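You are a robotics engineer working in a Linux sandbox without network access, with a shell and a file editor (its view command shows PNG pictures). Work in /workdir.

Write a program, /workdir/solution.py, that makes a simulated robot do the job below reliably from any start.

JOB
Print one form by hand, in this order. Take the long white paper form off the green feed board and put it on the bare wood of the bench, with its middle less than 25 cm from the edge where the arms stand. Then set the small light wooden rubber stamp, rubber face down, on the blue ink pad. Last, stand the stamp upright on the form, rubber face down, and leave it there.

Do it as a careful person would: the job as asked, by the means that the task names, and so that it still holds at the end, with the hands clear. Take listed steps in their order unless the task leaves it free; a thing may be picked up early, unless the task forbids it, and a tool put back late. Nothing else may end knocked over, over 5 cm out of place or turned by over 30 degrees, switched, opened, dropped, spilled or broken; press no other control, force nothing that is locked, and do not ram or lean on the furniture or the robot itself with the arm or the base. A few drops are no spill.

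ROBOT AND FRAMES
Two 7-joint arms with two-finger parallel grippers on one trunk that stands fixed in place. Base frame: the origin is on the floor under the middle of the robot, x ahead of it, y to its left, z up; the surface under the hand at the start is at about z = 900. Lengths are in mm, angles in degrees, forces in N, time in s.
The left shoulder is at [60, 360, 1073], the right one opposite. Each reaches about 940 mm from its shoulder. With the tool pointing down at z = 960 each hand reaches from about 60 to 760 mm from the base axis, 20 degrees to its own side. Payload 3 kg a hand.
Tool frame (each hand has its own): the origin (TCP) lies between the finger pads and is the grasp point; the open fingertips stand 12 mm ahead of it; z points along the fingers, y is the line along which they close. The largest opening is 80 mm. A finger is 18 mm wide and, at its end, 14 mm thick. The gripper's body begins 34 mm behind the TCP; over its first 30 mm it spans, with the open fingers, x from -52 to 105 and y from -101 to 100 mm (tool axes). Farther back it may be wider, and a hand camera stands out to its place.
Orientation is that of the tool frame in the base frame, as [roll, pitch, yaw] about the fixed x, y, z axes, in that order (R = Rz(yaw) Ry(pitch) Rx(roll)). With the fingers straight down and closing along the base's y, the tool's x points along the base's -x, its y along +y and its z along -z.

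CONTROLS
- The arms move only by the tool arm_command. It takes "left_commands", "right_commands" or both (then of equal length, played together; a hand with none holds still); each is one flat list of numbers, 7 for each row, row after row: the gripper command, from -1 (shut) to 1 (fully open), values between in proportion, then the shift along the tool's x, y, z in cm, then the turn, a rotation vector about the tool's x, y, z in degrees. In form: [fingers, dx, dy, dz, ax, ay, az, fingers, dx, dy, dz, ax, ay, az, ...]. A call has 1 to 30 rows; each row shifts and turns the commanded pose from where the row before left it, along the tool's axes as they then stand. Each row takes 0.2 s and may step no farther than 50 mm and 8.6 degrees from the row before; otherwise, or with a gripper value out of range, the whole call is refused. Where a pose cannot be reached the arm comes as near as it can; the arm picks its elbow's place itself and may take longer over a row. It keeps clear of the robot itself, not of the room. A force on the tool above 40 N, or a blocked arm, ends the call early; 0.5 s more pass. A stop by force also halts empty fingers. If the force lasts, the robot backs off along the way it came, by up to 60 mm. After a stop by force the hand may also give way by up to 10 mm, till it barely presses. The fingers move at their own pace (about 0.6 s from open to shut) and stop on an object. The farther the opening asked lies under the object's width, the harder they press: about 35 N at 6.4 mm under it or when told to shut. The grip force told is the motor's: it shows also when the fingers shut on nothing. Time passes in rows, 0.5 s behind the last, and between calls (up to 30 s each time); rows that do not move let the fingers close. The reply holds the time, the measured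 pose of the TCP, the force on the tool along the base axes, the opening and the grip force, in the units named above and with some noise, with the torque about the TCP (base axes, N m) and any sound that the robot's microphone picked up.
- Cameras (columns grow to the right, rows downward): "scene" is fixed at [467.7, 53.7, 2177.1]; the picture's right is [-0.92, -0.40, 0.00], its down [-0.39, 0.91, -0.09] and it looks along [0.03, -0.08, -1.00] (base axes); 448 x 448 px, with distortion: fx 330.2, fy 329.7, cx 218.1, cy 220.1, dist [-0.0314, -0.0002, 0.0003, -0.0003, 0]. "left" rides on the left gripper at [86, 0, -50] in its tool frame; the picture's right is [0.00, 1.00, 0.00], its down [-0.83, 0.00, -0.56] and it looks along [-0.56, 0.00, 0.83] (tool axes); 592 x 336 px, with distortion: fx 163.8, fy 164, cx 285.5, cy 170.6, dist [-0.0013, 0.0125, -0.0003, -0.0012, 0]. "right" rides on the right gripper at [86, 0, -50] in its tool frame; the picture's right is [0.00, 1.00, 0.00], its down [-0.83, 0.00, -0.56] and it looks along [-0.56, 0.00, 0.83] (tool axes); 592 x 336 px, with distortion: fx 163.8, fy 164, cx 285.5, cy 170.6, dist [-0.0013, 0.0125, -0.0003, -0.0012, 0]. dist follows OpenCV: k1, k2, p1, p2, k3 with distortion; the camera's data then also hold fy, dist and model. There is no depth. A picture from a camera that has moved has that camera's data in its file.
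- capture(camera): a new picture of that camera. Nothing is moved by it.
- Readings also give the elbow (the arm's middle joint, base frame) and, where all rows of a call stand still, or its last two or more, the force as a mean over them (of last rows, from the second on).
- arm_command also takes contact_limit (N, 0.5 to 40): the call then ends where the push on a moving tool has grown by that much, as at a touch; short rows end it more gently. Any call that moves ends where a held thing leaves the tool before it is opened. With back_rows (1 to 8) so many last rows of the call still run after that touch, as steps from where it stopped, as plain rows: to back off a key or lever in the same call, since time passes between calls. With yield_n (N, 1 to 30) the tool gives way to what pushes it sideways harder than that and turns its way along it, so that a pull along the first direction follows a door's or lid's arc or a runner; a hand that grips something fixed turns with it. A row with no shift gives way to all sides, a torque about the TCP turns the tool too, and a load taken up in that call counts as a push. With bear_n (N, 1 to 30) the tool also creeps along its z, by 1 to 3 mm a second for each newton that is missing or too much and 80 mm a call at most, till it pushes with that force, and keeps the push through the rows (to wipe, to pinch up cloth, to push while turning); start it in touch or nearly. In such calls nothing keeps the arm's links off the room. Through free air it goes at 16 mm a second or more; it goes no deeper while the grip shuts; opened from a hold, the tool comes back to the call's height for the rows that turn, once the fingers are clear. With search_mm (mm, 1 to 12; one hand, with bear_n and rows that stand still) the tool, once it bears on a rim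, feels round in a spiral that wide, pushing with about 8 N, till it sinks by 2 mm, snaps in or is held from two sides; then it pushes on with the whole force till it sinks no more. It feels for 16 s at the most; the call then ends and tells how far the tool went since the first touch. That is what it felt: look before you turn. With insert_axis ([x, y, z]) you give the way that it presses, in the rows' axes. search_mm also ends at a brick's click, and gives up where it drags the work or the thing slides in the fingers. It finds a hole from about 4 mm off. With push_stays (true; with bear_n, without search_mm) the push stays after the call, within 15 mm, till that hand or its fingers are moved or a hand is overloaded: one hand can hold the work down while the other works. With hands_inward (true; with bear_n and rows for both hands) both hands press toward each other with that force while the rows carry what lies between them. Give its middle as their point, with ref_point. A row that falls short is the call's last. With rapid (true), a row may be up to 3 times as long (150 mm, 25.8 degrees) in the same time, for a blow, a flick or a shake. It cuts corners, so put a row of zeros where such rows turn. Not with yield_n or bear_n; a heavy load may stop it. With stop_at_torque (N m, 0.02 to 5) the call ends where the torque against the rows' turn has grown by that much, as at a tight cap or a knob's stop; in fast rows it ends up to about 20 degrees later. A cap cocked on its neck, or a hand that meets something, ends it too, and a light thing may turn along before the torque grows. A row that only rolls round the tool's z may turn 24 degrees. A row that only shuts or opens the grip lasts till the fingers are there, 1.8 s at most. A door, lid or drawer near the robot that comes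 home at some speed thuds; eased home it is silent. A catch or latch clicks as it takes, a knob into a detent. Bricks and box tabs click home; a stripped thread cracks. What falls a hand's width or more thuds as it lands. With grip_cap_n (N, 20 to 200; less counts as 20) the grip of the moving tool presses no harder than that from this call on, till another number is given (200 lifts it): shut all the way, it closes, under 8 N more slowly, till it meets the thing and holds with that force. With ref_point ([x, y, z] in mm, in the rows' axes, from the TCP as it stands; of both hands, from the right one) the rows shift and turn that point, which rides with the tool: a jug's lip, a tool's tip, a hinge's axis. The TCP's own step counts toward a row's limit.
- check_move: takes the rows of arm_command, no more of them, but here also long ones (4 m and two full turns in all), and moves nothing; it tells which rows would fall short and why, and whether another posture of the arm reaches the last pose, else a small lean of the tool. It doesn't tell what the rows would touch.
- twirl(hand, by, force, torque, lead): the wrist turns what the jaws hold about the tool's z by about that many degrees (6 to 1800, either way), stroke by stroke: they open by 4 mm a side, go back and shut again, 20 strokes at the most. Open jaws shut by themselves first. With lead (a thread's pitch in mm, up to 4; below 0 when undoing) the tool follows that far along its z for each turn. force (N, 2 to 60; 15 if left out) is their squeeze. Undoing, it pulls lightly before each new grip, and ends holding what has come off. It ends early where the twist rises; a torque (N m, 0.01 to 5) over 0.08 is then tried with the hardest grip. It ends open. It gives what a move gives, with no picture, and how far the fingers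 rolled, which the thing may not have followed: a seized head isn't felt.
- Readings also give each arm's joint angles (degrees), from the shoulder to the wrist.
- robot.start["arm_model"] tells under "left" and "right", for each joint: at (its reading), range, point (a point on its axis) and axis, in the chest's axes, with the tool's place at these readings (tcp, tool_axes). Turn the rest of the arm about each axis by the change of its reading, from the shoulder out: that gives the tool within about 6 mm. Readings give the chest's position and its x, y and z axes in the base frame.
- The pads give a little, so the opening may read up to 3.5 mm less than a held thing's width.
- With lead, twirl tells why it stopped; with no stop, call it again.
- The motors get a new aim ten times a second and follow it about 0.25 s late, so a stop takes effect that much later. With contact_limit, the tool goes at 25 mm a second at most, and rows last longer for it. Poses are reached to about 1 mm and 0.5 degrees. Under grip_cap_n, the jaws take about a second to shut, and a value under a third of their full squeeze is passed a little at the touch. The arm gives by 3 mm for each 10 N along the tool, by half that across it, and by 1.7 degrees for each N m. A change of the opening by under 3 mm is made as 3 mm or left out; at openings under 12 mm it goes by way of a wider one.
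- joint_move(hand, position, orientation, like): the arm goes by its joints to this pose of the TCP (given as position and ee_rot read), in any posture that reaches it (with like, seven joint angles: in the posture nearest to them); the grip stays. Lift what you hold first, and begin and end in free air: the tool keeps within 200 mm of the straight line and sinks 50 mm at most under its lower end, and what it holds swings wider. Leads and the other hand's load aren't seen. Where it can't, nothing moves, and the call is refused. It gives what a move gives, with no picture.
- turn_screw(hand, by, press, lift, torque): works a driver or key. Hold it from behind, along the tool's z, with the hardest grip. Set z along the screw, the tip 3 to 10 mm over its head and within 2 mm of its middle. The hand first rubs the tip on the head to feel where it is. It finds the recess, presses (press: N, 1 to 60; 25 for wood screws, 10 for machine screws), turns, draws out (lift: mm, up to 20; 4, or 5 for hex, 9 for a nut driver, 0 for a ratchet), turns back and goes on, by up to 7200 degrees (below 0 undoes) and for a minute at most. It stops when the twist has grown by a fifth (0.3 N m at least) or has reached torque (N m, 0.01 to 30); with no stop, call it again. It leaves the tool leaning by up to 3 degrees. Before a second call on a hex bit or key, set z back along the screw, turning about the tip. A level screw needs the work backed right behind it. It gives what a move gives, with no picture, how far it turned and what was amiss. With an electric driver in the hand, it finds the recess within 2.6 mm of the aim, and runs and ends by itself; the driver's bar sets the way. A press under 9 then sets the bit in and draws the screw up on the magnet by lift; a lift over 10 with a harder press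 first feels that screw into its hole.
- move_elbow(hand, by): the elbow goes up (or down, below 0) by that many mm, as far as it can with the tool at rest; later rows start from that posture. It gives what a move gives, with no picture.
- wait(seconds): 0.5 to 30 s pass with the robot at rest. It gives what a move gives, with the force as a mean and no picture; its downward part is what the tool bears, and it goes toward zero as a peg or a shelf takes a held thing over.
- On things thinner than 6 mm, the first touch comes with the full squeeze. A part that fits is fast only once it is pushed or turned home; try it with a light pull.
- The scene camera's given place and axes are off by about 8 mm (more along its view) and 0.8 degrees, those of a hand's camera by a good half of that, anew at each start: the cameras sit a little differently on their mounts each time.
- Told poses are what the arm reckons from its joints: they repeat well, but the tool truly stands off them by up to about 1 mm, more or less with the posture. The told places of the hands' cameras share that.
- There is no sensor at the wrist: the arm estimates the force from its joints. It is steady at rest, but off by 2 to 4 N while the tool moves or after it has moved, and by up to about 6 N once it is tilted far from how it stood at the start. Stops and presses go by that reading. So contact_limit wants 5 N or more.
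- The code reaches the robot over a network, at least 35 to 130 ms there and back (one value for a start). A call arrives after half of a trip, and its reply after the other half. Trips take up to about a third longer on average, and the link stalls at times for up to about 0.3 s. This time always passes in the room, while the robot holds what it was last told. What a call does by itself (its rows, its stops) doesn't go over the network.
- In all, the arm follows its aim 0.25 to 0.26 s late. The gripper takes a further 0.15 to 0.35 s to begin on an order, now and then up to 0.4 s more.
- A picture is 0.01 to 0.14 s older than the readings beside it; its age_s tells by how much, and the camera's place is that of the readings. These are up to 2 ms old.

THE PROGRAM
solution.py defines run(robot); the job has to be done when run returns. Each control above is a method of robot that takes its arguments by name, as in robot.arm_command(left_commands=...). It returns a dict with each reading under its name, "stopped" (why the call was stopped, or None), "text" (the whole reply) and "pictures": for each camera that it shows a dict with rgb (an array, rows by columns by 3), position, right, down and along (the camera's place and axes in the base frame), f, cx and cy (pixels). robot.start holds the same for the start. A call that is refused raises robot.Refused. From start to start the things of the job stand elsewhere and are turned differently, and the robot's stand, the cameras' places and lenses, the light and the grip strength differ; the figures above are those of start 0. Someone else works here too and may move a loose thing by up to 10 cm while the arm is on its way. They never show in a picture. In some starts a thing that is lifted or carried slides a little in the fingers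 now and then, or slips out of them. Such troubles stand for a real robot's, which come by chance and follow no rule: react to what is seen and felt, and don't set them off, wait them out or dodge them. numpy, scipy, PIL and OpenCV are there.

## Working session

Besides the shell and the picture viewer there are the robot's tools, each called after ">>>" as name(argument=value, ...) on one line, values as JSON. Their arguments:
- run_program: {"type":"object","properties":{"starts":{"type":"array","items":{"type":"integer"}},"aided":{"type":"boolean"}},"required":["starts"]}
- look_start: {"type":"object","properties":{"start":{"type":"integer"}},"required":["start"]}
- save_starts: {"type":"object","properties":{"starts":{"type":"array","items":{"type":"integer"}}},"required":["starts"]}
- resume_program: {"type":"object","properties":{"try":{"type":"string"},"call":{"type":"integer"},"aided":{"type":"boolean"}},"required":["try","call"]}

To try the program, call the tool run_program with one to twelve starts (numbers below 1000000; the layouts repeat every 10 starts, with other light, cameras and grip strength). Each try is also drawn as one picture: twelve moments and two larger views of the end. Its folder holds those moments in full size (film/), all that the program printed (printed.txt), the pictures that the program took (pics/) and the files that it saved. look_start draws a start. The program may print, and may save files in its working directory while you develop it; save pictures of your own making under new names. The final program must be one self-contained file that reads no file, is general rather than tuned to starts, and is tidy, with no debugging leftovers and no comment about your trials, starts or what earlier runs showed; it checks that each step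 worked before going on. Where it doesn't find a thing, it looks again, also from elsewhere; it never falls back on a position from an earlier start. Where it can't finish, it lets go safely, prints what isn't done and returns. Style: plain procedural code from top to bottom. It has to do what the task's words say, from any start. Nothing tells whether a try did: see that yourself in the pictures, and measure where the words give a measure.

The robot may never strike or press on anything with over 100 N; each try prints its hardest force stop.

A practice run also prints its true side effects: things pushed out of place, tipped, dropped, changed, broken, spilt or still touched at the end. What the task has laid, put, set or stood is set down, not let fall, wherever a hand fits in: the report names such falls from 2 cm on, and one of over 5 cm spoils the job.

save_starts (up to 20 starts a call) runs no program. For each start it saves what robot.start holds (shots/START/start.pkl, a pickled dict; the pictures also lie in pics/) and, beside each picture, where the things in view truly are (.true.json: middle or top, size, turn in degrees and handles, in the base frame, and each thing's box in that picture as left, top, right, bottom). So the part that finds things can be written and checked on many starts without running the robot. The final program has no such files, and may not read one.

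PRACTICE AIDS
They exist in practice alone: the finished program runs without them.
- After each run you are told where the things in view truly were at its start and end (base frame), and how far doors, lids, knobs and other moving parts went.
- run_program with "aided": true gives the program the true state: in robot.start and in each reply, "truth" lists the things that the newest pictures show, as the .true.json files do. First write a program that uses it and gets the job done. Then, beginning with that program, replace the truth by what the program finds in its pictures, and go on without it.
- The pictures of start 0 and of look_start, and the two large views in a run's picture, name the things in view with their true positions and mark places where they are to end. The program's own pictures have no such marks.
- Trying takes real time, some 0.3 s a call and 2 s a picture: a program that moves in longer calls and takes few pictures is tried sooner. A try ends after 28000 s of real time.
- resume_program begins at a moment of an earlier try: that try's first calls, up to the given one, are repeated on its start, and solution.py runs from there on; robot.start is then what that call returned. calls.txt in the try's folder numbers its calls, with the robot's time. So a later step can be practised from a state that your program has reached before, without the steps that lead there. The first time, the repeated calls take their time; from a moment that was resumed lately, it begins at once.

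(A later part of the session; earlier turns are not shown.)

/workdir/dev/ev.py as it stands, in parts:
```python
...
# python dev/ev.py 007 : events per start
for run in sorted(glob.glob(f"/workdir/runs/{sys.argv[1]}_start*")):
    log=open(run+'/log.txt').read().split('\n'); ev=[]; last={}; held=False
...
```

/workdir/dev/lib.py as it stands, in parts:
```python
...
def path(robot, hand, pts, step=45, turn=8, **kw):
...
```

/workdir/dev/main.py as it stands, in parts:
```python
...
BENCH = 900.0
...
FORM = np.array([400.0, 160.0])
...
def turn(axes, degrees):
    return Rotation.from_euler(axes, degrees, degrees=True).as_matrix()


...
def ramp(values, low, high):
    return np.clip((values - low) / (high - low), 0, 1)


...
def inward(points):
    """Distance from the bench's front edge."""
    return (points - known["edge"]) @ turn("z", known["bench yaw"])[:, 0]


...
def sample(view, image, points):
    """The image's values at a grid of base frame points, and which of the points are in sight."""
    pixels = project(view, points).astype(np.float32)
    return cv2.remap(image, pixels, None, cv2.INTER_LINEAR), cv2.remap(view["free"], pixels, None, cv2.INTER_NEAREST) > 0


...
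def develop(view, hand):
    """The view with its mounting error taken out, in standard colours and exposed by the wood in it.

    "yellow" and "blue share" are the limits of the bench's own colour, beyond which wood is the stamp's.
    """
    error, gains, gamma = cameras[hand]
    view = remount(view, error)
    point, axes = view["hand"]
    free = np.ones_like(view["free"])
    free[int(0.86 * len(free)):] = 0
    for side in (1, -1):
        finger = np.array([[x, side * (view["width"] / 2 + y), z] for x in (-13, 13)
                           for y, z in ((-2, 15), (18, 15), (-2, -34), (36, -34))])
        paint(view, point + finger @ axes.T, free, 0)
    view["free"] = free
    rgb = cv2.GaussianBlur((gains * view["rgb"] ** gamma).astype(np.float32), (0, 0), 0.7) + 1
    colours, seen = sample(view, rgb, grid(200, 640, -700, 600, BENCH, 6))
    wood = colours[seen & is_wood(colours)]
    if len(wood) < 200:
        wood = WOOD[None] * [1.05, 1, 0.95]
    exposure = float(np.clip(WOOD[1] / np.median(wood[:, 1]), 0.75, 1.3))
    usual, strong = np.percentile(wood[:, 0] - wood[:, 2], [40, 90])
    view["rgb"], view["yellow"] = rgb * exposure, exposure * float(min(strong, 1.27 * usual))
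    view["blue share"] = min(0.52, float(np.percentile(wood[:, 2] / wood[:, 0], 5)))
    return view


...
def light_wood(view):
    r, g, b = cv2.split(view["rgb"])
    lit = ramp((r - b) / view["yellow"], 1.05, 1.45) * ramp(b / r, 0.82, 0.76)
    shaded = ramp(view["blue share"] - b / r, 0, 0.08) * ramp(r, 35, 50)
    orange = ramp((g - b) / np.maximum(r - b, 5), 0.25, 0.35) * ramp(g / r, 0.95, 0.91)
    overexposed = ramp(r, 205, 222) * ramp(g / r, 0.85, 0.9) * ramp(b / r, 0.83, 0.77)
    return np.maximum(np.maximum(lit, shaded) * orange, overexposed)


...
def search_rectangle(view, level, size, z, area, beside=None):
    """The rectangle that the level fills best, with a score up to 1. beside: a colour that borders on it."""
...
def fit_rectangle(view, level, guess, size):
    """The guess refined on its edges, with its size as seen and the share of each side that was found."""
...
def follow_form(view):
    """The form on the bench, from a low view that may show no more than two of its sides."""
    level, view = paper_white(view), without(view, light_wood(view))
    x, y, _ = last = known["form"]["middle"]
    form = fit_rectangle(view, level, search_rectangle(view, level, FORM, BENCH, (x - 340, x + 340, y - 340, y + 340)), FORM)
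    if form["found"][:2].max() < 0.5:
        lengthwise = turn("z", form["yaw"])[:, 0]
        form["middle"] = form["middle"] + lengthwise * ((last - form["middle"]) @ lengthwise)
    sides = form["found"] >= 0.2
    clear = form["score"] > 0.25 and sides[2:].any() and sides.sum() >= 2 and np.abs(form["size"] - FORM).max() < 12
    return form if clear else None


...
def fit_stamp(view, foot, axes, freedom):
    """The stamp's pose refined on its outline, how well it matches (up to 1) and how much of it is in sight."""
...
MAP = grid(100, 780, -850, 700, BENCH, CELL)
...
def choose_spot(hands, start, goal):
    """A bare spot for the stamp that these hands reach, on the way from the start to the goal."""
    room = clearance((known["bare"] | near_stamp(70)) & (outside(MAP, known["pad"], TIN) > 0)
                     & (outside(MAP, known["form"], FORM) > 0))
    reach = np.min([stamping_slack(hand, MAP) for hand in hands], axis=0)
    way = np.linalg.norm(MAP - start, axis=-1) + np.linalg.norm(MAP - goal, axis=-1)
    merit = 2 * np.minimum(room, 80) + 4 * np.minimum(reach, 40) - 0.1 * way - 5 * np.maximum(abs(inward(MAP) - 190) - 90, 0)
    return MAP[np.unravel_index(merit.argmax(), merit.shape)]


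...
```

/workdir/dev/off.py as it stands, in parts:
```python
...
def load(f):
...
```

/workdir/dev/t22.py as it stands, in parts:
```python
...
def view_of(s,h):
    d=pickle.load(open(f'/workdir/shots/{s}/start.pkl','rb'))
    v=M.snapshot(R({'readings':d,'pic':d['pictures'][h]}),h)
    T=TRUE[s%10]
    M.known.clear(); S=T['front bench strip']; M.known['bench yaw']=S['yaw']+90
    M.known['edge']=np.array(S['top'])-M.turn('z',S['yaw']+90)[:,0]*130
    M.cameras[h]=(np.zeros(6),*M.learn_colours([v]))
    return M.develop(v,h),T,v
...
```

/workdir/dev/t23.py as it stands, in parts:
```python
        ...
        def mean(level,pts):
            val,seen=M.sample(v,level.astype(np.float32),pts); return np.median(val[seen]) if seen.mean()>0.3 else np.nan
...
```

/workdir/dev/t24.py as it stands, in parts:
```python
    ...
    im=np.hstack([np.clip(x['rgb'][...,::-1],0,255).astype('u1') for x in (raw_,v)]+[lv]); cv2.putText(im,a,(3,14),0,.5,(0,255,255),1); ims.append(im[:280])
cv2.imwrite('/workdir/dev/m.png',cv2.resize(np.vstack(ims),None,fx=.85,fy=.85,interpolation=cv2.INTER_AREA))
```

```bash
cd /workdir/dev && cat > t33.py <<'E'
from t22 import *
def job(s):
    cv2.setNumThreads(1); out=[]
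    for h in ('left','right'):
        v,T,raw_=view_of(s,h); F=T['overtime form']; c=np.array(F['centre'])
        cs=np.array(F['corners']); u=np.linspace(.12,.88,25)
        P=cs[0]+u[:,None,None]*(cs[1]-cs[0])+u[None,:,None]*(cs[3]-cs[0])
        col,seen=M.sample(v,v['rgb'],P); rw,_=M.sample(v,raw_['rgb'],P)
        if seen.mean()<.9: continue
        m=seen&(rw[...,0]>243)
        if m.sum()>30: out.append((f"{s}{h[0]}",m.mean(),*np.percentile((col[...,2]/col[...,0])[m],[5,50])))
    return out
if __name__=="__main__":
    ss=sorted(int(os.path.basename(p)) for p in glob.glob('/workdir/shots/*'))
    with Pool(2) as p: R_=sum(p.map(job,ss),[])
    R_.sort(key=lambda r:r[3]); print(len(R_))
    for r in R_[:15]: print(r[0],np.round(r[1:],2))
E
OMP_NUM_THREADS=1 python t33.py
```

```text
9
17r [0.87 0.9  0.91]
5069r [0.96 0.93 0.94]
5078l [0.68 0.94 0.95]
5061r [0.88 0.94 0.95]
5031r [0.47 0.95 0.96]
5021r [0.88 0.95 0.96]
5017r [0.64 0.96 0.97]
18l [0.9  0.95 0.97]
5097r [0.38 0.97 0.97]
```

```bash
cd /workdir && python - <<'E'
p='dev/main.py'; s=open(p).read()
s=s.replace('''    "yellow" and "blue share" are the limits of the bench's own colour, beyond which wood is the stamp's.
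''','''    "yellow" and "blue share" are limits of the bench's own colour; "ceiling" is the level at which red clips.
''')
s=s.replace('''    view["blue share"] = min(0.52, float(np.percentile(wood[:, 2] / wood[:, 0], 5)))
''','''    view["blue share"] = min(0.52, float(np.percentile(wood[:, 2] / wood[:, 0], 5)))
    view["ceiling"] = exposure * float(gains[0] * 255 ** gamma)
''')
open(p,'w').write(s)
E
cd dev && cat > t31.py <<'E'
from off import *
from multiprocessing import Pool
def variant(kind,hi):
    def lw(view):
        r,g,b=cv2.split(view["rgb"]); ramp=M.ramp
        lit=ramp((r-b)/view["yellow"],1.05,1.45)*ramp(b/r,0.82,0.76)
        shaded=ramp(view["blue share"]-b/r,0,0.08)*ramp(r,35,50)
        orange=ramp((g-b)/np.maximum(r-b,5),0.25,0.35)*ramp(g/r,0.95,0.91)
        top=[ramp(r,205,222),ramp(r/view["ceiling"],.88,.95),ramp(r/min(view["ceiling"],233),.88,.95)][kind]
        over=top*ramp(g/r,0.85,0.9)*ramp(b/r,hi,hi-.05)
        return np.maximum(np.maximum(lit,shaded)*orange,over)
    return lw
V={k:variant(*k) for k in [(0,.83),(1,.83),(1,.89),(2,.83),(2,.89)]}
def job(f):
    cv2.setNumThreads(1)
    d=pickle.load(open(f,'rb')); h=d['hand']; r=d['readings']; S=d['truth'].get('rubber stamp')
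    if 'edge' not in d['known'] or S is None or S['tilt']>3: return
    c=np.array(S['centre']); P=np.array(r[h+'_position'])
    if np.linalg.norm((P-c)[:2])>420: return
    v,d=load(f)
    out=[]
    for k,fn in V.items():
        M.light_wood=fn; ft=M.fit_stamp(v,c-[0,0,39],M.turn('z',S['yaw']),M.ON_A_TOP); out.append(ft['match'])
    if ft['visible']<0.6: return
    return ('held' if np.linalg.norm(P-c)<45 else 'far' if P[2]>1150 else 'near'),f[-13:-4],out
if __name__=="__main__":
    fs=[f for f in sorted(glob.glob('/workdir/runs/0[012][0379]*/c[0-9]*.pkl')) if int(f[-7:-4])<118]
    with Pool(2) as p: R_=[r for r in p.map(job,fs) if r]
    for k in ('near','far','held'):
        rs=[r for r in R_ if r[0]==k]; a=np.array([r[2] for r in rs]); print(k,len(rs))
        for i,n in enumerate(V): print('  ',n,np.percentile(a[:,i],[0,1,3,10,50]).round(2),*[rs[j][1] for j in a[:,i].argsort()[:3]])
E
OMP_NUM_THREADS=1 python t31.py
```

```text
near 343
   (0, 0.83) [0.6  0.74 0.85 0.91 0.95] 5097/c077 5097/c079 5097/c115
   (1, 0.83) [0.68 0.8  0.87 0.91 0.95] 5097/c079 5097/c115 5097/c099
   (1, 0.89) [0.56 0.81 0.85 0.91 0.95] 4766/c081 5097/c079 3089/c084
   (2, 0.83) [0.68 0.8  0.87 0.91 0.95] 5097/c079 5097/c115 5097/c099
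   (2, 0.89) [0.49 0.81 0.85 0.9  0.94] 4766/c081 5097/c079 3089/c084
far 111
   (0, 0.83) [0.69 0.73 0.76 0.8  0.85] 4211/c040 t133/c044 t144/c104
   (1, 0.83) [0.71 0.77 0.79 0.8  0.85] 4211/c040 t133/c044 4211/c030
   (1, 0.89) [0.71 0.73 0.76 0.8  0.85] 4211/c040 t199/c044 3089/c044
   (2, 0.83) [0.71 0.77 0.8  0.81 0.85] 4211/c040 t133/c044 5097/c040
   (2, 0.89) [0.71 0.72 0.75 0.79 0.84] 4211/c040 t188/c037 t199/c044
held 231
   (0, 0.83) [0.59 0.64 0.7  0.78 0.89] 3089/c078 4099/c078 4099/c061
   (1, 0.83) [0.59 0.64 0.7  0.78 0.89] 3089/c078 4099/c078 4099/c061
   (1, 0.89) [0.55 0.62 0.7  0.78 0.89] 3089/c078 4099/c078 4766/c075
   (2, 0.83) [0.59 0.64 0.7  0.78 0.89] 3089/c078 4099/c078 4099/c061
   (2, 0.89) [0.54 0.61 0.7  0.77 0.89] 4766/c075 3089/c078 4099/c078
```

```bash
cd /workdir && python - <<'E'
p='dev/main.py'; s=open(p).read()
s=s.replace('''overexposed = ramp(r, 205, 222) *''','''overexposed = ramp(r / view["ceiling"], 0.88, 0.95) *''')
open(p,'w').write(s)
E
cd dev; export OMP_NUM_THREADS=1; python t22.py; python t15.py '007*' '008*' '013*' '019*' '020*' 2>/dev/null; time python t26.py | tail -15
```

```text
stamp 159 err [ 5. 14.] score [0.82 0.87 0.9 ] bad
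pad 103 err [ 5. 13.] score [0.34 0.42 0.77] bad
end-far 2 err [nan nan] match [nan nan nan] bad 2 226/c063(nan,nan) 226/c097(nan,nan)
end-near 12 err [2.9 3.3] match [0.82 0.83 0.84] bad 0
side-far 6 err [2.5 2.7] match [0.78 0.78 0.84] bad 2 075/c147(nan,nan) 075/c175(nan,nan)
side-near 40 err [2.1 3. ] match [0.79 0.82 0.87] bad 2 200/c087(nan,nan) 200/c090(nan,nan)
up-far 63 err [1.5 3.3] match [0.8  0.84 0.86] bad 9 133/c024(nan,nan) 144/c025(nan,nan) 155/c024(nan,nan) 199/c025(nan,nan) 213/c024(nan,nan) 245/c024(nan,nan) 099/c025(nan,nan) 544/c025(nan,nan) 655/c024(nan,nan)
up-near 301 err [1.1 2.1] match [0.77 0.89 0.95] bad 4 144/c029(nan,nan) 544/c029(nan,nan) 097/c115(nan,nan) 097/c079(nan,nan)
218 1
t4544/c082 follow_form 168 w66 z1029
real	1m30.905s
user	2m57.900s
sys	0m0.548s
```

```bash
cd /workdir && python -m pyflakes dev/main.py 2>&1 | head; awk 'length>120 {print FILENAME": "FNR": "length}' dev/main.py; python - <<'E'
import ast,re
s=open('/workdir/dev/main.py').read(); t=ast.parse(s)
names=[n.name for n in t.body if isinstance(n,(ast.FunctionDef,ast.ClassDef))]+[x.id for n in t.body if isinstance(n,ast.Assign) for x in n.targets]
print([n for n in names if len(re.findall(r'\b'+n+r'\b',s))<2])
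E
```

```text
python3.13: No module named pyflakes
dev/main.py: 224: 121
dev/main.py: 511: 125
dev/main.py: 888: 125
['run']
```

```bash
cd /workdir && python - <<'E'
p='dev/main.py'; s=open(p).read()
s=s.replace('''    return cv2.remap(image, pixels, None, cv2.INTER_LINEAR), cv2.remap(view["free"], pixels, None, cv2.INTER_NEAREST) > 0
''','''    seen = cv2.remap(view["free"], pixels, None, cv2.INTER_NEAREST) > 0
    return cv2.remap(image, pixels, None, cv2.INTER_LINEAR), seen
''')
s=s.replace('''    form = fit_rectangle(view, level, search_rectangle(view, level, FORM, BENCH, (x - 340, x + 340, y - 340, y + 340)), FORM)
''','''    guess = search_rectangle(view, level, FORM, BENCH, (x - 340, x + 340, y - 340, y + 340))
    form = fit_rectangle(view, level, guess, FORM)
''')
s=s.replace('''    merit = 2 * np.minimum(room, 80) + 4 * np.minimum(reach, 40) - 0.1 * way - 5 * np.maximum(abs(inward(MAP) - 190) - 90, 0)
''','''    remote = np.maximum(abs(inward(MAP) - 190) - 90, 0)
    merit = 2 * np.minimum(room, 80) + 4 * np.minimum(reach, 40) - 0.1 * way - 5 * remote
''')
open(p,'w').write(s)
E
awk 'length>120 {print FILENAME": "FNR": "length}' dev/main.py; cp dev/main.py dev/main_v6.py; cp dev/main.py solution.py; python -c "import solution"
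```

```text
(no output)
```

>>> run_program(starts=[70000,70111,70222,70333,70444,70555,70666,70777,70888,70999])

```text
start 70000: the program ran to its end; ended at 186 s after 115 calls; force stops 0; side effects: none; picture: runs/021_start70000/film.png
truly, at the start (base frame, mm): overtime form middle [867.0, -87.0, 985.0], its own corners [[873.0, 126.0, 964.0], [715.0, -240.0, 986.0], [862.0, -302.0, 987.0], [1018.0, 66.0, 986.0]], 100% lying open; front bench strip top [347.0, -44.0, 900.0], turned -85.0 degrees; rubber stamp middle [513.0, 415.0, 939.0], turned -110.0 degrees; stamp pad top [373.0, -588.0, 914.0], turned 5.0 degrees; rag middle [662.0, 116.0, 919.0], its own corners [[674.0, 125.0, 900.0], [758.0, 84.0, 920.0], [719.0, 129.0, 958.0], [549.0, 152.0, 900.0]], 26% lying open; rag middle [688.0, 230.0, 913.0], its own corners [[690.0, 247.0, 901.0], [689.0, 148.0, 900.0], [675.0, 258.0, 922.0], [706.0, 341.0, 900.0]], 26% lying open; rag middle [596.0, -21.0, 918.0], its own corners [[600.0, -19.0, 900.0], [635.0, 33.0, 914.0], [601.0, 26.0, 918.0], [493.0, -39.0, 903.0]], 20% lying open; plastic spacer middle [763.0, 81.0, 903.0], turned -51.0 degrees; numbering head middle [743.0, 26.0, 912.0], turned -97.0 degrees; feed board middle [902.0, -211.0, 975.0], turned to -0.0 degrees (shut 0.0, open 35.0); packing board middle [736.0, -61.0, 902.0], its own corners [[686.0, -19.0, 900.0], [687.0, -104.0, 900.0], [787.0, -103.0, 900.0], [786.0, -18.0, 900.0]], 100% lying open
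truly, at the end (base frame, mm): overtime form middle [349.0, 38.0, 900.0], its own corners [[251.0, 230.0, 900.0], [287.0, -168.0, 900.0], [446.0, -154.0, 900.0], [410.0, 245.0, 900.0]], 100% lying open; front bench strip top [347.0, -44.0, 900.0], turned -85.0 degrees; rubber stamp middle [348.0, 37.0, 939.0], turned -82.0 degrees; stamp pad top [373.0, -588.0, 914.0], turned 5.0 degrees; ink pad middle [370.0, -552.0, 908.0], turned 5.0 degrees
truly, parts that move: feed board turns from 0 (shut) to 35 (open) degrees: -0 at the start, -0 to -0 on the way, -0 at the end; numbering head plunger slides from 0 (shut) to 2 (open) mm: -0 at the start, -0 to -0 on the way, -0 at the end
The form lies on the bench with the inked stamp standing on it.

start 70111: the program ran to its end; ended at 180 s after 124 calls; force stops 0; side effects: none; picture: runs/021_start70111/film.png
truly, at the start (base frame, mm): overtime form middle [858.0, -215.0, 985.0], its own corners [[901.0, -5.0, 964.0], [683.0, -340.0, 986.0], [818.0, -426.0, 987.0], [1033.0, -89.0, 986.0]], 100% lying open; front bench strip top [353.0, -85.0, 900.0], turned -94.0 degrees; rubber stamp middle [626.0, 235.0, 939.0], turned -152.0 degrees; stamp pad top [381.0, -346.0, 914.0], turned 102.0 degrees; ink pad middle [346.0, -354.0, 908.0], turned 102.0 degrees; rag middle [691.0, 21.0, 919.0], its own corners [[705.0, 27.0, 900.0], [780.0, -28.0, 920.0], [749.0, 24.0, 958.0], [586.0, 75.0, 900.0]], 26% lying open; rag middle [603.0, -104.0, 918.0], its own corners [[607.0, -102.0, 900.0], [651.0, -57.0, 914.0], [616.0, -59.0, 918.0], [498.0, -104.0, 903.0]], 20% lying open; rag middle [736.0, 128.0, 913.0], its own corners [[741.0, 145.0, 901.0], [723.0, 47.0, 900.0], [728.0, 158.0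, 922.0], [772.0, 235.0, 900.0]], 26% lying open; feed board middle [872.0, -343.0, 975.0], turned to -0.0 degrees (shut 0.0, open 35.0); packing board middle [734.0, -167.0, 902.0], its own corners [[692.0, -117.0, 900.0], [678.0, -201.0, 900.0], [777.0, -217.0, 900.0], [791.0, -133.0, 900.0]], 100% lying open; wash dish middle [644.0, -734.0, 919.0], turned -94.0 degrees
truly, at the end (base frame, mm): overtime form middle [374.0, 105.0, 900.0], its own corners [[315.0, 312.0, 900.0], [274.0, -86.0, 900.0], [434.0, -102.0, 900.0], [474.0, 296.0, 900.0]], 100% lying open; front bench strip top [353.0, -85.0, 900.0], turned -94.0 degrees; rubber stamp middle [373.0, 105.0, 939.0], turned 90.0 degrees; stamp pad top [381.0, -346.0, 914.0], turned 102.0 degrees; ink pad middle [346.0, -354.0, 908.0], turned 102.0 degrees
truly, parts that move: feed board turns from 0 (shut) to 35 (open) degrees: -0 at the start, -0 to -0 on the way, -0 at the end; numbering head plunger slides from 0 (shut) to 2 (open) mm: -0 at the start, -0 to -0 on the way, -0 at the end
The form lies on the bench with the inked stamp standing on it.

start 70222: the program ran to its end; ended at 173 s after 111 calls; force stops 0; side effects: none; picture: runs/021_start70222/film.png
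truly, at the start (base frame, mm): overtime form middle [838.0, -139.0, 985.0], its own corners [[858.0, 73.0, 964.0], [677.0, -282.0, 986.0], [820.0, -354.0, 987.0], [999.0, 4.0, 986.0]], 100% lying open; front bench strip top [322.0, -63.0, 900.0], turned -88.0 degrees; rubber stamp middle [561.0, 426.0, 939.0], turned 136.0 degrees; stamp pad top [337.0, -511.0, 914.0], turned 94.0 degrees; rag middle [680.0, 188.0, 913.0], its own corners [[683.0, 206.0, 901.0], [676.0, 107.0, 900.0], [669.0, 217.0, 922.0], [705.0, 299.0, 900.0]], 26% lying open; rag middle [572.0, -56.0, 918.0], its own corners [[576.0, -54.0, 900.0], [615.0, -4.0, 914.0], [580.0, -10.0, 918.0], [468.0, -67.0, 903.0]], 20% lying open; rag middle [647.0, 77.0, 919.0], its own corners [[660.0, 85.0, 900.0], [740.0, 39.0, 920.0], [704.0, 86.0, 958.0], [536.0, 120.0, 900.0]], 26% lying open; packing board middle [710.0, -105.0, 902.0], its own corners [[662.0, -59.0, 900.0], [657.0, -144.0, 900.0], [757.0, -150.0, 900.0], [762.0, -65.0, 900.0]], 100% lying open; feed board middle [865.0, -265.0, 975.0], turned to -0.0 degrees (shut 0.0, open 35.0); plastic spacer middle [745.0, 35.0, 903.0], turned -55.0 degrees; ink pad middle [301.0, -514.0, 908.0], turned 94.0 degrees; numbering head middle [722.0, -18.0, 912.0], turned -100.0 degrees; tape roll middle [813.0, 34.0, 909.0], turned -88.0 degrees; brass plug middle [756.0, -9.0, 903.0], turned -68.0 degrees
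truly, at the end (base frame, mm): overtime form middle [329.0, 104.0, 900.0], its own corners [[246.0, 302.0, 900.0], [253.0, -98.0, 900.0], [413.0, -95.0, 900.0], [406.0, 305.0, 900.0]], 100% lying open; front bench strip top [322.0, -63.0, 900.0], turned -88.0 degrees; rubber stamp middle [331.0, 101.0, 939.0], turned -89.0 degrees; stamp pad top [337.0, -511.0, 914.0], turned 94.0 degrees; ink pad middle [301.0, -514.0, 908.0], turned 94.0 degrees
truly, parts that move: feed board turns from 0 (shut) to 35 (open) degrees: -0 at the start, -0 to -0 on the way, -0 at the end; numbering head plunger slides from 0 (shut) to 2 (open) mm: -0 at the start, -0 to -0 on the way, -0 at the end
The form lies on the bench with the inked stamp standing on it.

start 70333: the program ran to its end; ended at 171 s after 108 calls; force stops 0; side effects: none; picture: runs/021_start70333/film.png
truly, at the start (base frame, mm): overtime form middle [895.0, -103.0, 985.0], its own corners [[915.0, 110.0, 964.0], [734.0, -246.0, 986.0], [877.0, -317.0, 987.0], [1055.0, 41.0, 986.0]], 100% lying open; front bench strip top [379.0, -28.0, 900.0], turned -88.0 degrees; rubber stamp middle [613.0, 293.0, 939.0], turned 93.0 degrees; stamp pad top [450.0, -531.0, 914.0], turned 2.0 degrees; rag middle [703.0, 113.0, 919.0], its own corners [[716.0, 121.0, 900.0], [797.0, 75.0, 920.0], [761.0, 123.0, 958.0], [593.0, 156.0, 900.0]], 26% lying open; rag middle [736.0, 225.0, 913.0], its own corners [[740.0, 242.0, 901.0], [732.0, 143.0, 900.0], [725.0, 254.0, 922.0], [761.0, 335.0, 900.0]], 26% lying open; rag middle [629.0, -20.0, 918.0], its own corners [[633.0, -18.0, 900.0], [671.0, 32.0, 914.0], [637.0, 26.0, 918.0], [525.0, -32.0, 903.0]], 20% lying open; ink pad middle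 [449.0, -495.0, 908.0], turned 2.0 degrees; plastic spacer middle [802.0, 71.0, 903.0], turned -55.0 degrees; numbering head middle [779.0, 18.0, 912.0], turned -100.0 degrees; tape roll middle [870.0, 71.0, 909.0], turned -88.0 degrees; small spanner middle [847.0, 19.0, 905.0], turned -78.0 degrees; lead spacer middle [847.0, 19.0, 902.0], turned -38.0 degrees; packing board middle [766.0, -68.0, 902.0], its own corners [[719.0, -23.0, 900.0], [714.0, -108.0, 900.0], [814.0, -114.0, 900.0], [819.0, -29.0, 900.0]], 100% lying open; bottle cap middle [908.0, 77.0, 907.0], turned -88.0 degrees; bottle cap middle [909.0, 43.0, 909.0], turned -88.0 degrees
truly, at the end (base frame, mm): overtime form middle [386.0, 35.0, 900.0], its own corners [[299.0, 232.0, 900.0], [312.0, -167.0, 900.0], [472.0, -162.0, 900.0], [459.0, 238.0, 900.0]], 100% lying open; front bench strip top [379.0, -28.0, 900.0], turned -88.0 degrees; rubber stamp middle [384.0, 36.0, 939.0], turned 98.0 degrees; stamp pad top [450.0, -531.0, 914.0], turned 2.0 degrees
truly, parts that move: feed board turns from 0 (shut) to 35 (open) degrees: -0 at the start, -0 to -0 on the way, -0 at the end; numbering head plunger slides from 0 (shut) to 2 (open) mm: -0 at the start, -0 to -0 on the way, -0 at the end; press switch turns from 0 (shut) to 90 (open) degrees: 0 at the start, 0 to 0 on the way, 0 at the end
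The form lies on the bench with the inked stamp standing on it.

start 70444: the program ran to its end; ended at 147 s after 90 calls; force stops 0; side effects: none; picture: runs/021_start70444/film.png
truly, at the start (base frame, mm): overtime form middle [876.0, -39.0, 985.0], its own corners [[905.0, 172.0, 964.0], [709.0, -175.0, 986.0], [849.0, -253.0, 987.0], [1042.0, 97.0, 986.0]], 100% lying open; front bench strip top [363.0, 58.0, 900.0], turned -91.0 degrees; rubber stamp middle [524.0, 203.0, 939.0], turned 45.0 degrees; stamp pad top [374.0, -403.0, 914.0], turned 105.0 degrees; rag middle [613.0, 55.0, 918.0], its own corners [[617.0, 57.0, 900.0], [658.0, 105.0, 914.0], [623.0, 101.0, 918.0], [509.0, 48.0, 903.0]], 20% lying open; rag middle [693.0, 185.0, 919.0], its own corners [[707.0, 192.0, 900.0], [785.0, 142.0, 920.0], [751.0, 191.0, 958.0], [585.0, 232.0, 900.0]], 26% lying open; ink pad middle [340.0, -413.0, 908.0], turned 105.0 degrees; numbering head middle [765.0, 87.0, 912.0], turned -103.0 degrees; numbering head plunger middle [778.0, 84.0, 920.0], slid to -0.0 (shut 0.0, open 2.0); rag middle [731.0, 295.0, 913.0], its own corners [[735.0, 312.0, 901.0], [724.0, 214.0, 900.0], [721.0, 324.0, 922.0], [761.0, 404.0, 900.0]], 26% lying open; packing board middle [749.0, 0.0, 902.0], its own corners [[703.0, 48.0, 900.0], [695.0, -37.0, 900.0], [794.0, -47.0, 900.0], [803.0, 38.0, 900.0]], 100% lying open; plastic spacer middle [790.0, 138.0, 903.0], turned -57.0 degrees; brass plug middle [800.0, 94.0, 903.0], turned -71.0 degrees; bolt middle [815.0, 127.0, 906.0], turned -91.0 degrees; small spanner middle [833.0, 84.0, 905.0], turned -81.0 degrees; lead spacer middle [833.0, 84.0, 902.0], turned -41.0 degrees
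truly, at the end (base frame, mm): overtime form middle [371.0, 18.0, 900.0], its own corners [[297.0, 221.0, 900.0], [285.0, -179.0, 900.0], [445.0, -184.0, 900.0], [457.0, 216.0, 900.0]], 100% lying open; front bench strip top [363.0, 58.0, 900.0], turned -91.0 degrees; rubber stamp middle [369.0, 20.0, 939.0], turned -89.0 degrees; stamp pad top [374.0, -403.0, 914.0], turned 105.0 degrees; ink pad middle [340.0, -413.0, 908.0], turned 105.0 degrees
truly, parts that move: numbering head plunger slides from 0 (shut) to 2 (open) mm: -0 at the start, -0 to -0 on the way, -0 at the end; feed board turns from 0 (shut) to 35 (open) degrees: -0 at the start, -0 to -0 on the way, -0 at the end
The form lies on the bench with the inked stamp standing on it.

start 70555: the program ran to its end; ended at 169 s after 110 calls; force stops 0; side effects: none; picture: runs/021_start70555/film.png
truly, at the start (base frame, mm): overtime form middle [908.0, -125.0, 985.0], its own corners [[916.0, 88.0, 964.0], [755.0, -277.0, 986.0], [902.0, -341.0, 987.0], [1060.0, 27.0, 986.0]], 100% lying open; front bench strip top [388.0, -79.0, 900.0], turned -85.0 degrees; rubber stamp middle [602.0, 260.0, 939.0], turned -171.0 degrees; stamp pad top [463.0, -403.0, 914.0], turned 59.0 degrees; rag middle [731.0, 193.0, 913.0], its own corners [[733.0, 210.0, 901.0], [732.0, 111.0, 900.0], [718.0, 221.0, 922.0], [750.0, 304.0, 900.0]], 26% lying open; ink pad middle [432.0, -385.0, 908.0], turned 59.0 degrees; rag middle [704.0, 80.0, 919.0], its own corners [[717.0, 88.0, 900.0], [800.0, 46.0, 920.0], [761.0, 92.0, 958.0], [592.0, 116.0, 900.0]], 26% lying open; rag middle [638.0, -58.0, 918.0], its own corners [[641.0, -55.0, 900.0], [677.0, -4.0, 914.0], [643.0, -11.0,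 918.0], [534.0, -75.0, 903.0]], 20% lying open
truly, at the end (base frame, mm): overtime form middle [380.0, 100.0, 900.0], its own corners [[281.0, 292.0, 900.0], [319.0, -106.0, 900.0], [478.0, -91.0, 900.0], [440.0, 307.0, 900.0]], 100% lying open; front bench strip top [388.0, -79.0, 900.0], turned -85.0 degrees; rubber stamp middle [379.0, 99.0, 939.0], turned 101.0 degrees; stamp pad top [463.0, -403.0, 914.0], turned 59.0 degrees; ink pad middle [432.0, -385.0, 908.0], turned 59.0 degrees
truly, parts that move: feed board turns from 0 (shut) to 35 (open) degrees: -0 at the start, -0 to -0 on the way, -0 at the end; numbering head plunger slides from 0 (shut) to 2 (open) mm: -0 at the start, -0 to -0 on the way, -0 at the end
The form lies on the bench with the inked stamp standing on it.

start 70666: the program ran to its end; ended at 139 s after 87 calls; force stops 0; side effects: none; picture: runs/021_start70666/film.png
truly, at the start (base frame, mm): overtime form middle [829.0, -195.0, 985.0], its own corners [[852.0, 17.0, 964.0], [665.0, -335.0, 986.0], [807.0, -409.0, 987.0], [992.0, -55.0, 986.0]], 100% lying open; front bench strip top [314.0, -110.0, 900.0], turned -89.0 degrees; rubber stamp middle [515.0, 161.0, 939.0], turned 118.0 degrees; stamp pad top [419.0, -529.0, 914.0], turned 139.0 degrees; rag middle [641.0, 25.0, 919.0], its own corners [[654.0, 32.0, 900.0], [734.0, -16.0, 920.0], [699.0, 33.0, 958.0], [531.0, 69.0, 900.0]], 26% lying open; ink pad middle [396.0, -556.0, 908.0], turned 139.0 degrees; rag middle [676.0, 135.0, 913.0], its own corners [[680.0, 153.0, 901.0], [671.0, 54.0, 900.0], [665.0, 165.0, 922.0], [703.0, 245.0, 900.0]], 26% lying open; rag middle [564.0, -107.0, 918.0], its own corners [[568.0, -105.0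, 900.0], [608.0, -56.0, 914.0], [573.0, -61.0, 918.0], [460.0, -117.0, 903.0]], 20% lying open; plastic spacer middle [739.0, -19.0, 903.0], turned -56.0 degrees; numbering head middle [715.0, -72.0, 912.0], turned -101.0 degrees; brass plug middle [749.0, -64.0, 903.0], turned -69.0 degrees; tape roll middle [807.0, -21.0, 909.0], turned -89.0 degrees; small spanner middle [783.0, -73.0, 905.0], turned -79.0 degrees; lead spacer middle [783.0, -73.0, 902.0], turned -39.0 degrees; packing board middle [701.0, -158.0, 902.0], its own corners [[654.0, -112.0, 900.0], [648.0, -197.0, 900.0], [748.0, -204.0, 900.0], [754.0, -120.0, 900.0]], 100% lying open; bottle cap middle [845.0, -15.0, 907.0], turned -89.0 degrees
truly, at the end (base frame, mm): overtime form middle [321.0, 95.0, 900.0], its own corners [[243.0, 295.0, 900.0], [239.0, -105.0, 900.0], [399.0, -106.0, 900.0], [403.0, 294.0, 900.0]], 100% lying open; front bench strip top [314.0, -110.0, 900.0], turned -89.0 degrees; rubber stamp middle [322.0, 95.0, 939.0], turned 91.0 degrees; stamp pad top [419.0, -529.0, 914.0], turned 139.0 degrees; ink pad middle [396.0, -556.0, 908.0], turned 139.0 degrees
truly, parts that move: numbering head plunger slides from 0 (shut) to 2 (open) mm: -0 at the start, -0 to -0 on the way, -0 at the end; feed board turns from 0 (shut) to 35 (open) degrees: -0 at the start, -0 to -0 on the way, -0 at the end; press switch turns from 0 (shut) to 90 (open) degrees: 0 at the start, 0 to 0 on the way, 0 at the end
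The form lies on the bench with the inked stamp standing on it.

start 70777: the program ran to its end; ended at 157 s after 103 calls; force stops 0; side effects: none; picture: runs/021_start70777/film.png
truly, at the start (base frame, mm): overtime form middle [873.0, -202.0, 985.0], its own corners [[917.0, 7.0, 964.0], [697.0, -326.0, 986.0], [831.0, -413.0, 987.0], [1049.0, -78.0, 986.0]], 100% lying open; front bench strip top [369.0, -68.0, 900.0], turned -95.0 degrees; rubber stamp middle [618.0, 345.0, 939.0], turned -40.0 degrees; stamp pad top [469.0, -336.0, 914.0], turned 14.0 degrees; ink pad middle [460.0, -301.0, 908.0], turned 14.0 degrees; rag middle [753.0, 142.0, 913.0], its own corners [[758.0, 159.0, 901.0], [740.0, 61.0, 900.0], [745.0, 172.0, 922.0], [790.0, 248.0, 900.0]], 26% lying open; rag middle [707.0, 35.0, 919.0], its own corners [[721.0, 41.0, 900.0], [796.0, -14.0, 920.0], [766.0, 37.0, 958.0], [603.0, 89.0, 900.0]], 26% lying open; rag middle [618.0, -89.0, 918.0], its own corners [[622.0, -88.0, 900.0], [667.0, -43.0, 914.0], [631.0, -44.0, 918.0], [514.0, -89.0, 903.0]], 20% lying open; packing board middle [750.0, -153.0, 902.0], its own corners [[707.0, -103.0, 900.0], [693.0, -186.0, 900.0], [792.0, -203.0, 900.0], [806.0, -120.0, 900.0]], 100% lying open; feed board middle [886.0, -330.0, 975.0], turned to -0.0 degrees (shut 0.0, open 35.0)
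truly, at the end (base frame, mm): overtime form middle [391.0, 97.0, 900.0], its own corners [[333.0, 305.0, 900.0], [290.0, -93.0, 900.0], [450.0, -110.0, 900.0], [492.0, 288.0, 900.0]], 100% lying open; front bench strip top [369.0, -68.0, 900.0], turned -95.0 degrees; rubber stamp middle [391.0, 100.0, 939.0], turned -93.0 degrees; stamp pad top [469.0, -336.0, 914.0], turned 14.0 degrees; ink pad middle [460.0, -301.0, 908.0], turned 14.0 degrees
truly, parts that move: feed board turns from 0 (shut) to 35 (open) degrees: -0 at the start, -0 to -0 on the way, -0 at the end; numbering head plunger slides from 0 (shut) to 2 (open) mm: -0 at the start, -0 to -0 on the way, -0 at the end
The form lies on the bench with the inked stamp standing on it.

start 70888: the program ran to its end; ended at 244 s after 159 calls; force stops 0; side effects: none; picture: runs/021_start70888/film.png
truly, at the start (base frame, mm): overtime form middle [806.0, -197.0, 985.0], its own corners [[830.0, 15.0, 964.0], [642.0, -337.0, 986.0], [784.0, -411.0, 987.0], [970.0, -57.0, 986.0]], 100% lying open; front bench strip top [292.0, -111.0, 900.0], turned -89.0 degrees; rubber stamp middle [538.0, 258.0, 939.0], turned 56.0 degrees; stamp pad top [324.0, -573.0, 914.0], turned 123.0 degrees; rag middle [542.0, -109.0, 918.0], its own corners [[546.0, -107.0, 900.0], [585.0, -58.0, 914.0], [551.0, -63.0, 918.0], [437.0, -118.0, 903.0]], 20% lying open; rag middle [619.0, 23.0, 919.0], its own corners [[632.0, 31.0, 900.0], [712.0, -17.0, 920.0], [677.0, 31.0, 958.0], [509.0, 68.0, 900.0]], 26% lying open; rag middle [654.0, 134.0, 913.0], its own corners [[658.0, 151.0, 901.0], [648.0, 52.0, 900.0], [644.0, 163.0, 922.0], [681.0, 243.0, 900.0]], 26% lying open; numbering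 head middle [693.0, -74.0, 912.0], turned -101.0 degrees; packing board middle [678.0, -160.0, 902.0], its own corners [[632.0, -114.0, 900.0], [625.0, -199.0, 900.0], [725.0, -206.0, 900.0], [731.0, -122.0, 900.0]], 100% lying open; plastic spacer middle [716.0, -21.0, 903.0], turned -56.0 degrees
truly, at the end (base frame, mm): overtime form middle [299.0, 105.0, 900.0], its own corners [[220.0, 306.0, 900.0], [218.0, -94.0, 900.0], [378.0, -95.0, 900.0], [380.0, 305.0, 900.0]], 100% lying open; front bench strip top [292.0, -111.0, 900.0], turned -89.0 degrees; rubber stamp middle [300.0, 105.0, 939.0], turned 90.0 degrees; stamp pad top [324.0, -573.0, 914.0], turned 123.0 degrees; ink pad middle [293.0, -592.0, 908.0], turned 123.0 degrees
truly, parts that move: numbering head plunger slides from 0 (shut) to 2 (open) mm: -0 at the start, -0 to -0 on the way, -0 at the end; feed board turns from 0 (shut) to 35 (open) degrees: -0 at the start, -0 to -0 on the way, -0 at the end
The form lies on the bench with the inked stamp standing on it.

start 70999: the program ran to its end; ended at 143 s after 87 calls; force stops 0; side effects: none; picture: runs/021_start70999/film.png
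truly, at the start (base frame, mm): overtime form middle [859.0, 10.0, 985.0], its own corners [[894.0, 221.0, 964.0], [689.0, -122.0, 986.0], [827.0, -203.0, 987.0], [1030.0, 142.0, 986.0]], 100% lying open; front bench strip top [350.0, 120.0, 900.0], turned -92.0 degrees; rubber stamp middle [591.0, 438.0, 939.0], turned -47.0 degrees; stamp pad top [356.0, -299.0, 914.0], turned -93.0 degrees; ink pad middle [392.0, -301.0, 908.0], turned -93.0 degrees; rag middle [600.0, 111.0, 918.0], its own corners [[604.0, 113.0, 900.0], [646.0, 159.0, 914.0], [611.0, 156.0, 918.0], [495.0, 106.0, 903.0]], 20% lying open; feed board middle [878.0, -118.0, 975.0], turned to -0.0 degrees (shut 0.0, open 35.0); rag middle [683.0, 239.0, 919.0], its own corners [[697.0, 246.0, 900.0], [774.0, 194.0, 920.0], [741.0, 244.0, 958.0], [576.0, 289.0, 900.0]], 26% lying open; packing board middle [734.0, 53.0, 902.0], its own corners [[690.0, 101.0, 900.0], [679.0, 17.0, 900.0], [778.0, 4.0, 900.0], [789.0, 89.0, 900.0]], 100% lying open; rag middle [724.0, 347.0, 913.0], its own corners [[729.0, 365.0, 901.0], [714.0, 266.0, 900.0], [715.0, 377.0, 922.0], [757.0, 455.0, 900.0]], 26% lying open; numbering head middle [752.0, 138.0, 912.0], turned -104.0 degrees; numbering head plunger middle [765.0, 135.0, 920.0], slid to -0.0 (shut 0.0, open 2.0)
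truly, at the end (base frame, mm): overtime form middle [358.0, 10.0, 900.0], its own corners [[285.0, 212.0, 900.0], [272.0, -188.0, 900.0], [432.0, -193.0, 900.0], [445.0, 207.0, 900.0]], 100% lying open; front bench strip top [350.0, 120.0, 900.0], turned -92.0 degrees; rubber stamp middle [358.0, 11.0, 939.0], turned -95.0 degrees; stamp pad top [356.0, -299.0, 914.0], turned -93.0 degrees; ink pad middle [392.0, -301.0, 908.0], turned -93.0 degrees
truly, parts that move: feed board turns from 0 (shut) to 35 (open) degrees: -0 at the start, -0 to -0 on the way, -0 at the end; numbering head plunger slides from 0 (shut) to 2 (open) mm: -0 at the start, -0 to -0 on the way, -0 at the end
The form lies on the bench with the inked stamp standing on it.
```

```bash
cd /workdir; ls runs/021_start70888 runs/021_start70888/pics runs/021_start70888/film | head -120; head -c 2500 runs/021_start70888/calls.txt
```

```text
runs/021_start70888:
calls.txt
film
film.png
pics
printed.txt
solution.py

runs/021_start70888/film:
00_0s.png
01_20s.png
02_35s.png
03_55s.png
04_73s.png
05_93s.png
06_109s.png
07_129s.png
08_154s.png
09_185s.png
10_206s.png
11_244s.png

runs/021_start70888/pics:
000_left.json
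000_left.png
000_right.json
000_right.png
000_scene.json
000_scene.png
003_left.json
003_left.png
007_left.json
007_left.png
010_left.json
010_left.png
014_right.json
014_right.png
018_right.json
018_right.png
021_right.json
021_right.png
025_right.json
025_right.png
030_right.json
030_right.png
037_left.json
037_left.png
046_right.json
046_right.png
050_left.json
050_left.png
052_right.json
052_right.png
057_left.json
057_left.png
061_left.json
061_left.png
066_left.json
066_left.png
072_left.json
072_left.png
079_left.json
079_left.png
084_right.json
084_right.png
088_right.json
088_right.png
092_right.json
092_right.png
101_right.json
101_right.png
104_right.json
104_right.png
108_right.json
108_right.png
121_right.json
121_right.png
124_right.json
124_right.png
127_right.json
127_right.png
140_right.json
140_right.png
144_right.json
144_right.png
147_right.json
147_right.png
151_right.json
151_right.png
157_right.json
157_right.png
164_right.json
164_right.png
167_right.json
167_right.png
171_right.json
171_right.png
178_right.json
178_right.png
185_right.json
185_right.png
1 2.5 s arm_command
2 3.6 s wait
3 3.7 s capture
4 7.8 s arm_command
5 8.9 s wait
6 9.0 s capture
7 11.4 s arm_command
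8 12.6 s wait
9 12.7 s capture
10 15.0 s arm_command
11 16.1 s wait
12 16.2 s capture
13 20.2 s arm_command
14 21.4 s wait
15 21.5 s capture
16 23.9 s arm_command
17 25.0 s wait
18 25.1 s capture
19 28.8 s arm_command
20 29.9 s wait
21 30.1 s capture
22 33.7 s arm_command
23 35.1 s arm_command
24 36.2 s wait
25 36.3 s capture
26 39.1 s arm_command
27 40.9 s arm_command
28 45.5 s arm_command
29 46.6 s wait
30 46.7 s capture
31 49.8 s arm_command
32 55.2 s arm_command
33 56.4 s arm_command
34 59.0 s arm_command
35 62.6 s arm_command
36 63.7 s wait
37 63.8 s capture
38 66.6 s arm_command
39 67.7 s wait
40 67.8 s capture
41 68.9 s wait
42 69.0 s capture
43 73.2 s arm_command
44 76.0 s arm_command
45 77.2 s wait
46 77.3 s capture
47 78.8 s arm_command
48 80.0 s wait
49 80.1 s capture
50 81.5 s arm_command
51 83.9 s arm_command
52 85.0 s wait
53 85.1 s capture
54 86.8 s arm_command
55 88.0 s arm_command
56 93.4 s arm_command
57 94.5 s wait
58 94.6 s capture
59 95.5 s arm_command
60 99.5 s arm_command
61 100.9 s arm_command
62 102.1 s arm_command
63 103.2 s wait
64 103.3 s capture
65 109.0 s arm_command
66 112.6 s arm_command
67 113.7 s wait
68 113.8 s capture
69 115.0 s arm_command
70 116.2 s wait
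71 116.3 s capture
72 117.3 s arm_command
73 119.8 s arm_command
74 120.9 s wait
75 121.0 s capture
76 122.8 s arm_command
77 124.0 s arm_command
78 126.4 s arm_command
79 128.2 s arm_command
80 129.4 s arm_command
81 130.6 s wait
82 130.7 s capture
83 133.9 s arm_command
84 135.0 s wait
85 135.2 s capture
86 136.4 s arm_command
87 137.5 s wait
88 137.6 s capture
89 138.7 s arm_command
90 141.1 s arm_command
91 142.9 s arm_command
92 145.9 s arm_command
93 146.7 s arm_command
94 150.4 s arm_command
95 152.2 s arm_command
96 153.4 s arm_command
97 154.2 s arm_command
98 155.3 s wait
99 155.5 s capture
100 156.5 s arm_command
101 157.6 s wait
102 157.7 s capture
103 159.1 s arm_command
104 160.2 s wait
105 160.4 s capture
106 162.2 s arm_command
107 164.7 s arm_command
108 166.5 s arm_command
109 171.3 s arm_command
110 172.1 s arm_command
111 174.6 s arm_command
112 176.0 s arm_command
113 177.4 s arm_command
114 179.2 s arm_command
115 180.3 s wait
116 180.4 s capture
117 183.7 s arm_command
118 184.9 s wait
119 185.0 s capture
120 186.2 s arm_command
121 187.3 s wait
122 187.5 s capture
123 188.5 s arm_command
124 190.9 s arm_command
125 192.0 s wait
```

View /workdir/runs/021_start70888/film.png

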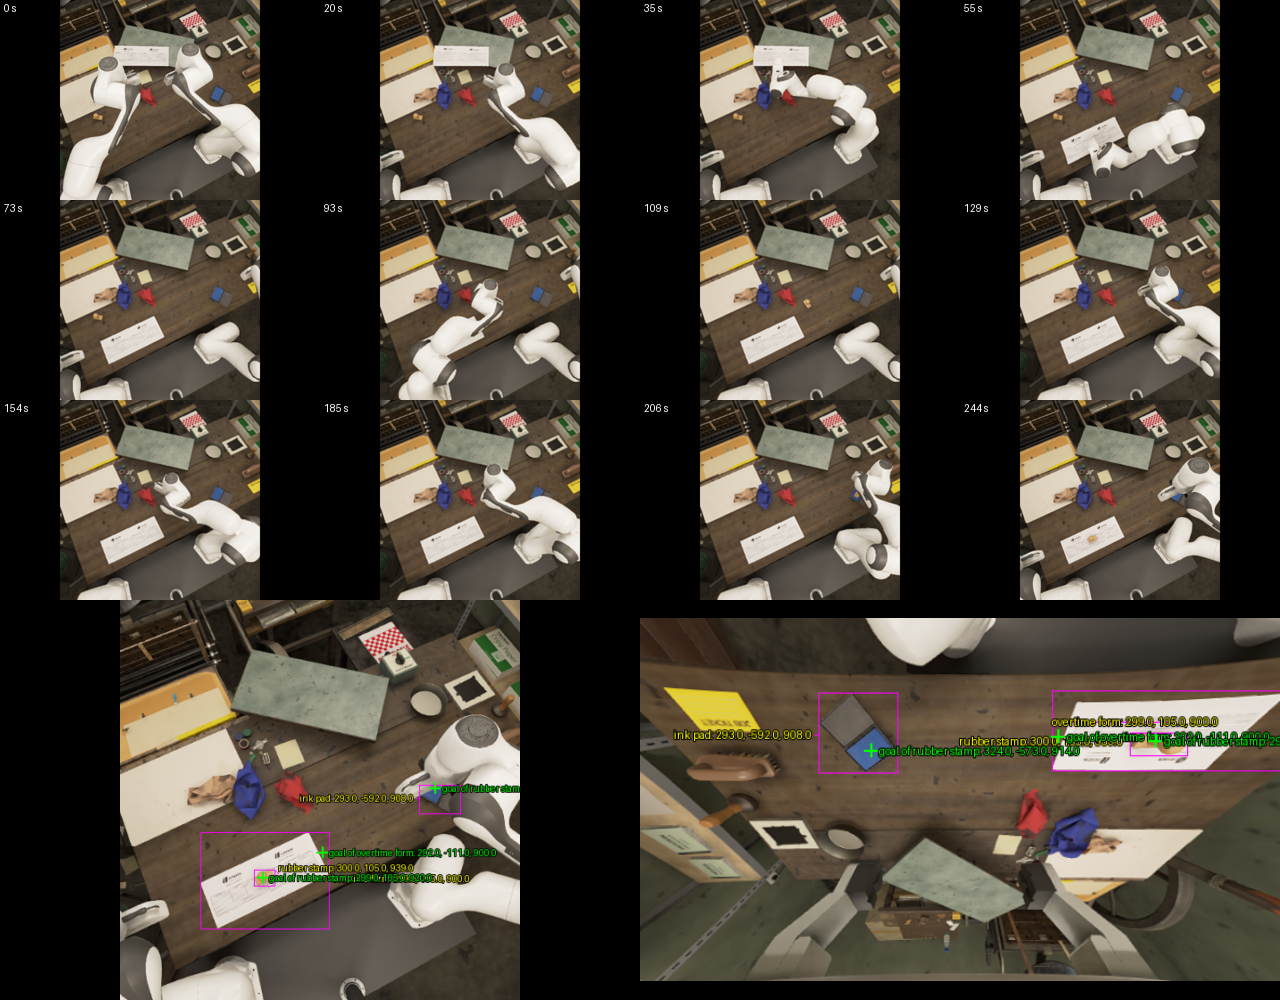

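```bash
cd /workdir && cat > dev/pm.py <<'E'
# python dev/pm.py RUNGLOB first|-N [cols] : crops of the program's own pictures -> dev/m.png (one row block per start)
import sys,glob,cv2,numpy as np
rows=[]; cols=int(sys.argv[3]) if len(sys.argv)>3 else 10
for run in sorted(glob.glob(f'/workdir/runs/{sys.argv[1]}')):
    fs=sorted(f for f in glob.glob(run+'/pics/*.png') if '/000_' not in f)[int(sys.argv[2]):]
    ims=[]
    for f in fs:
        im=cv2.resize(cv2.imread(f)[10:270,160:420],(150,150),interpolation=cv2.INTER_AREA)
        cv2.putText(im,run[-5:]+' '+f.split('/')[-1][:5],(2,11),0,.38,(0,255,255),1); ims.append(im)
    while len(ims)%cols: ims.append(ims[0]*0)
    rows+=[np.hstack(ims[i:i+cols]) for i in range(0,len(ims),cols)]
cv2.imwrite('/workdir/dev/m.png',np.vstack(rows))
E
python dev/pm.py '021_start70888' 12 9
```

```text
(no output)
```

View /workdir/dev/m.png

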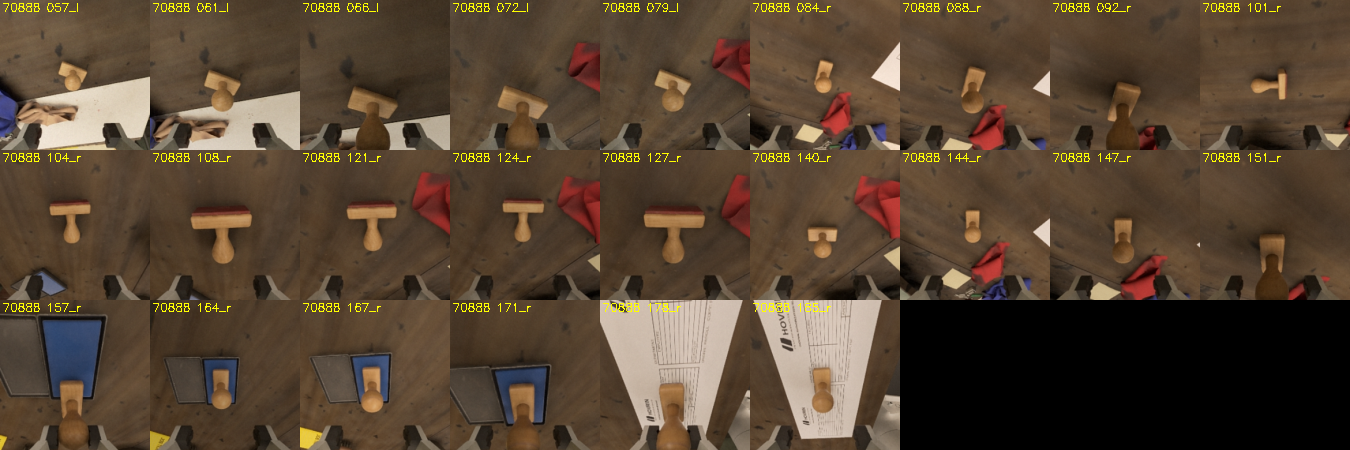

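```bash
cd /workdir && python dev/pm.py '021_start70[0-3]*' 12 10 && cp dev/m.png dev/m_a.png && python dev/pm.py '021_start70[45679]*' 12 10 && cp dev/m.png dev/m_b.png
```

```text
(no output)
```

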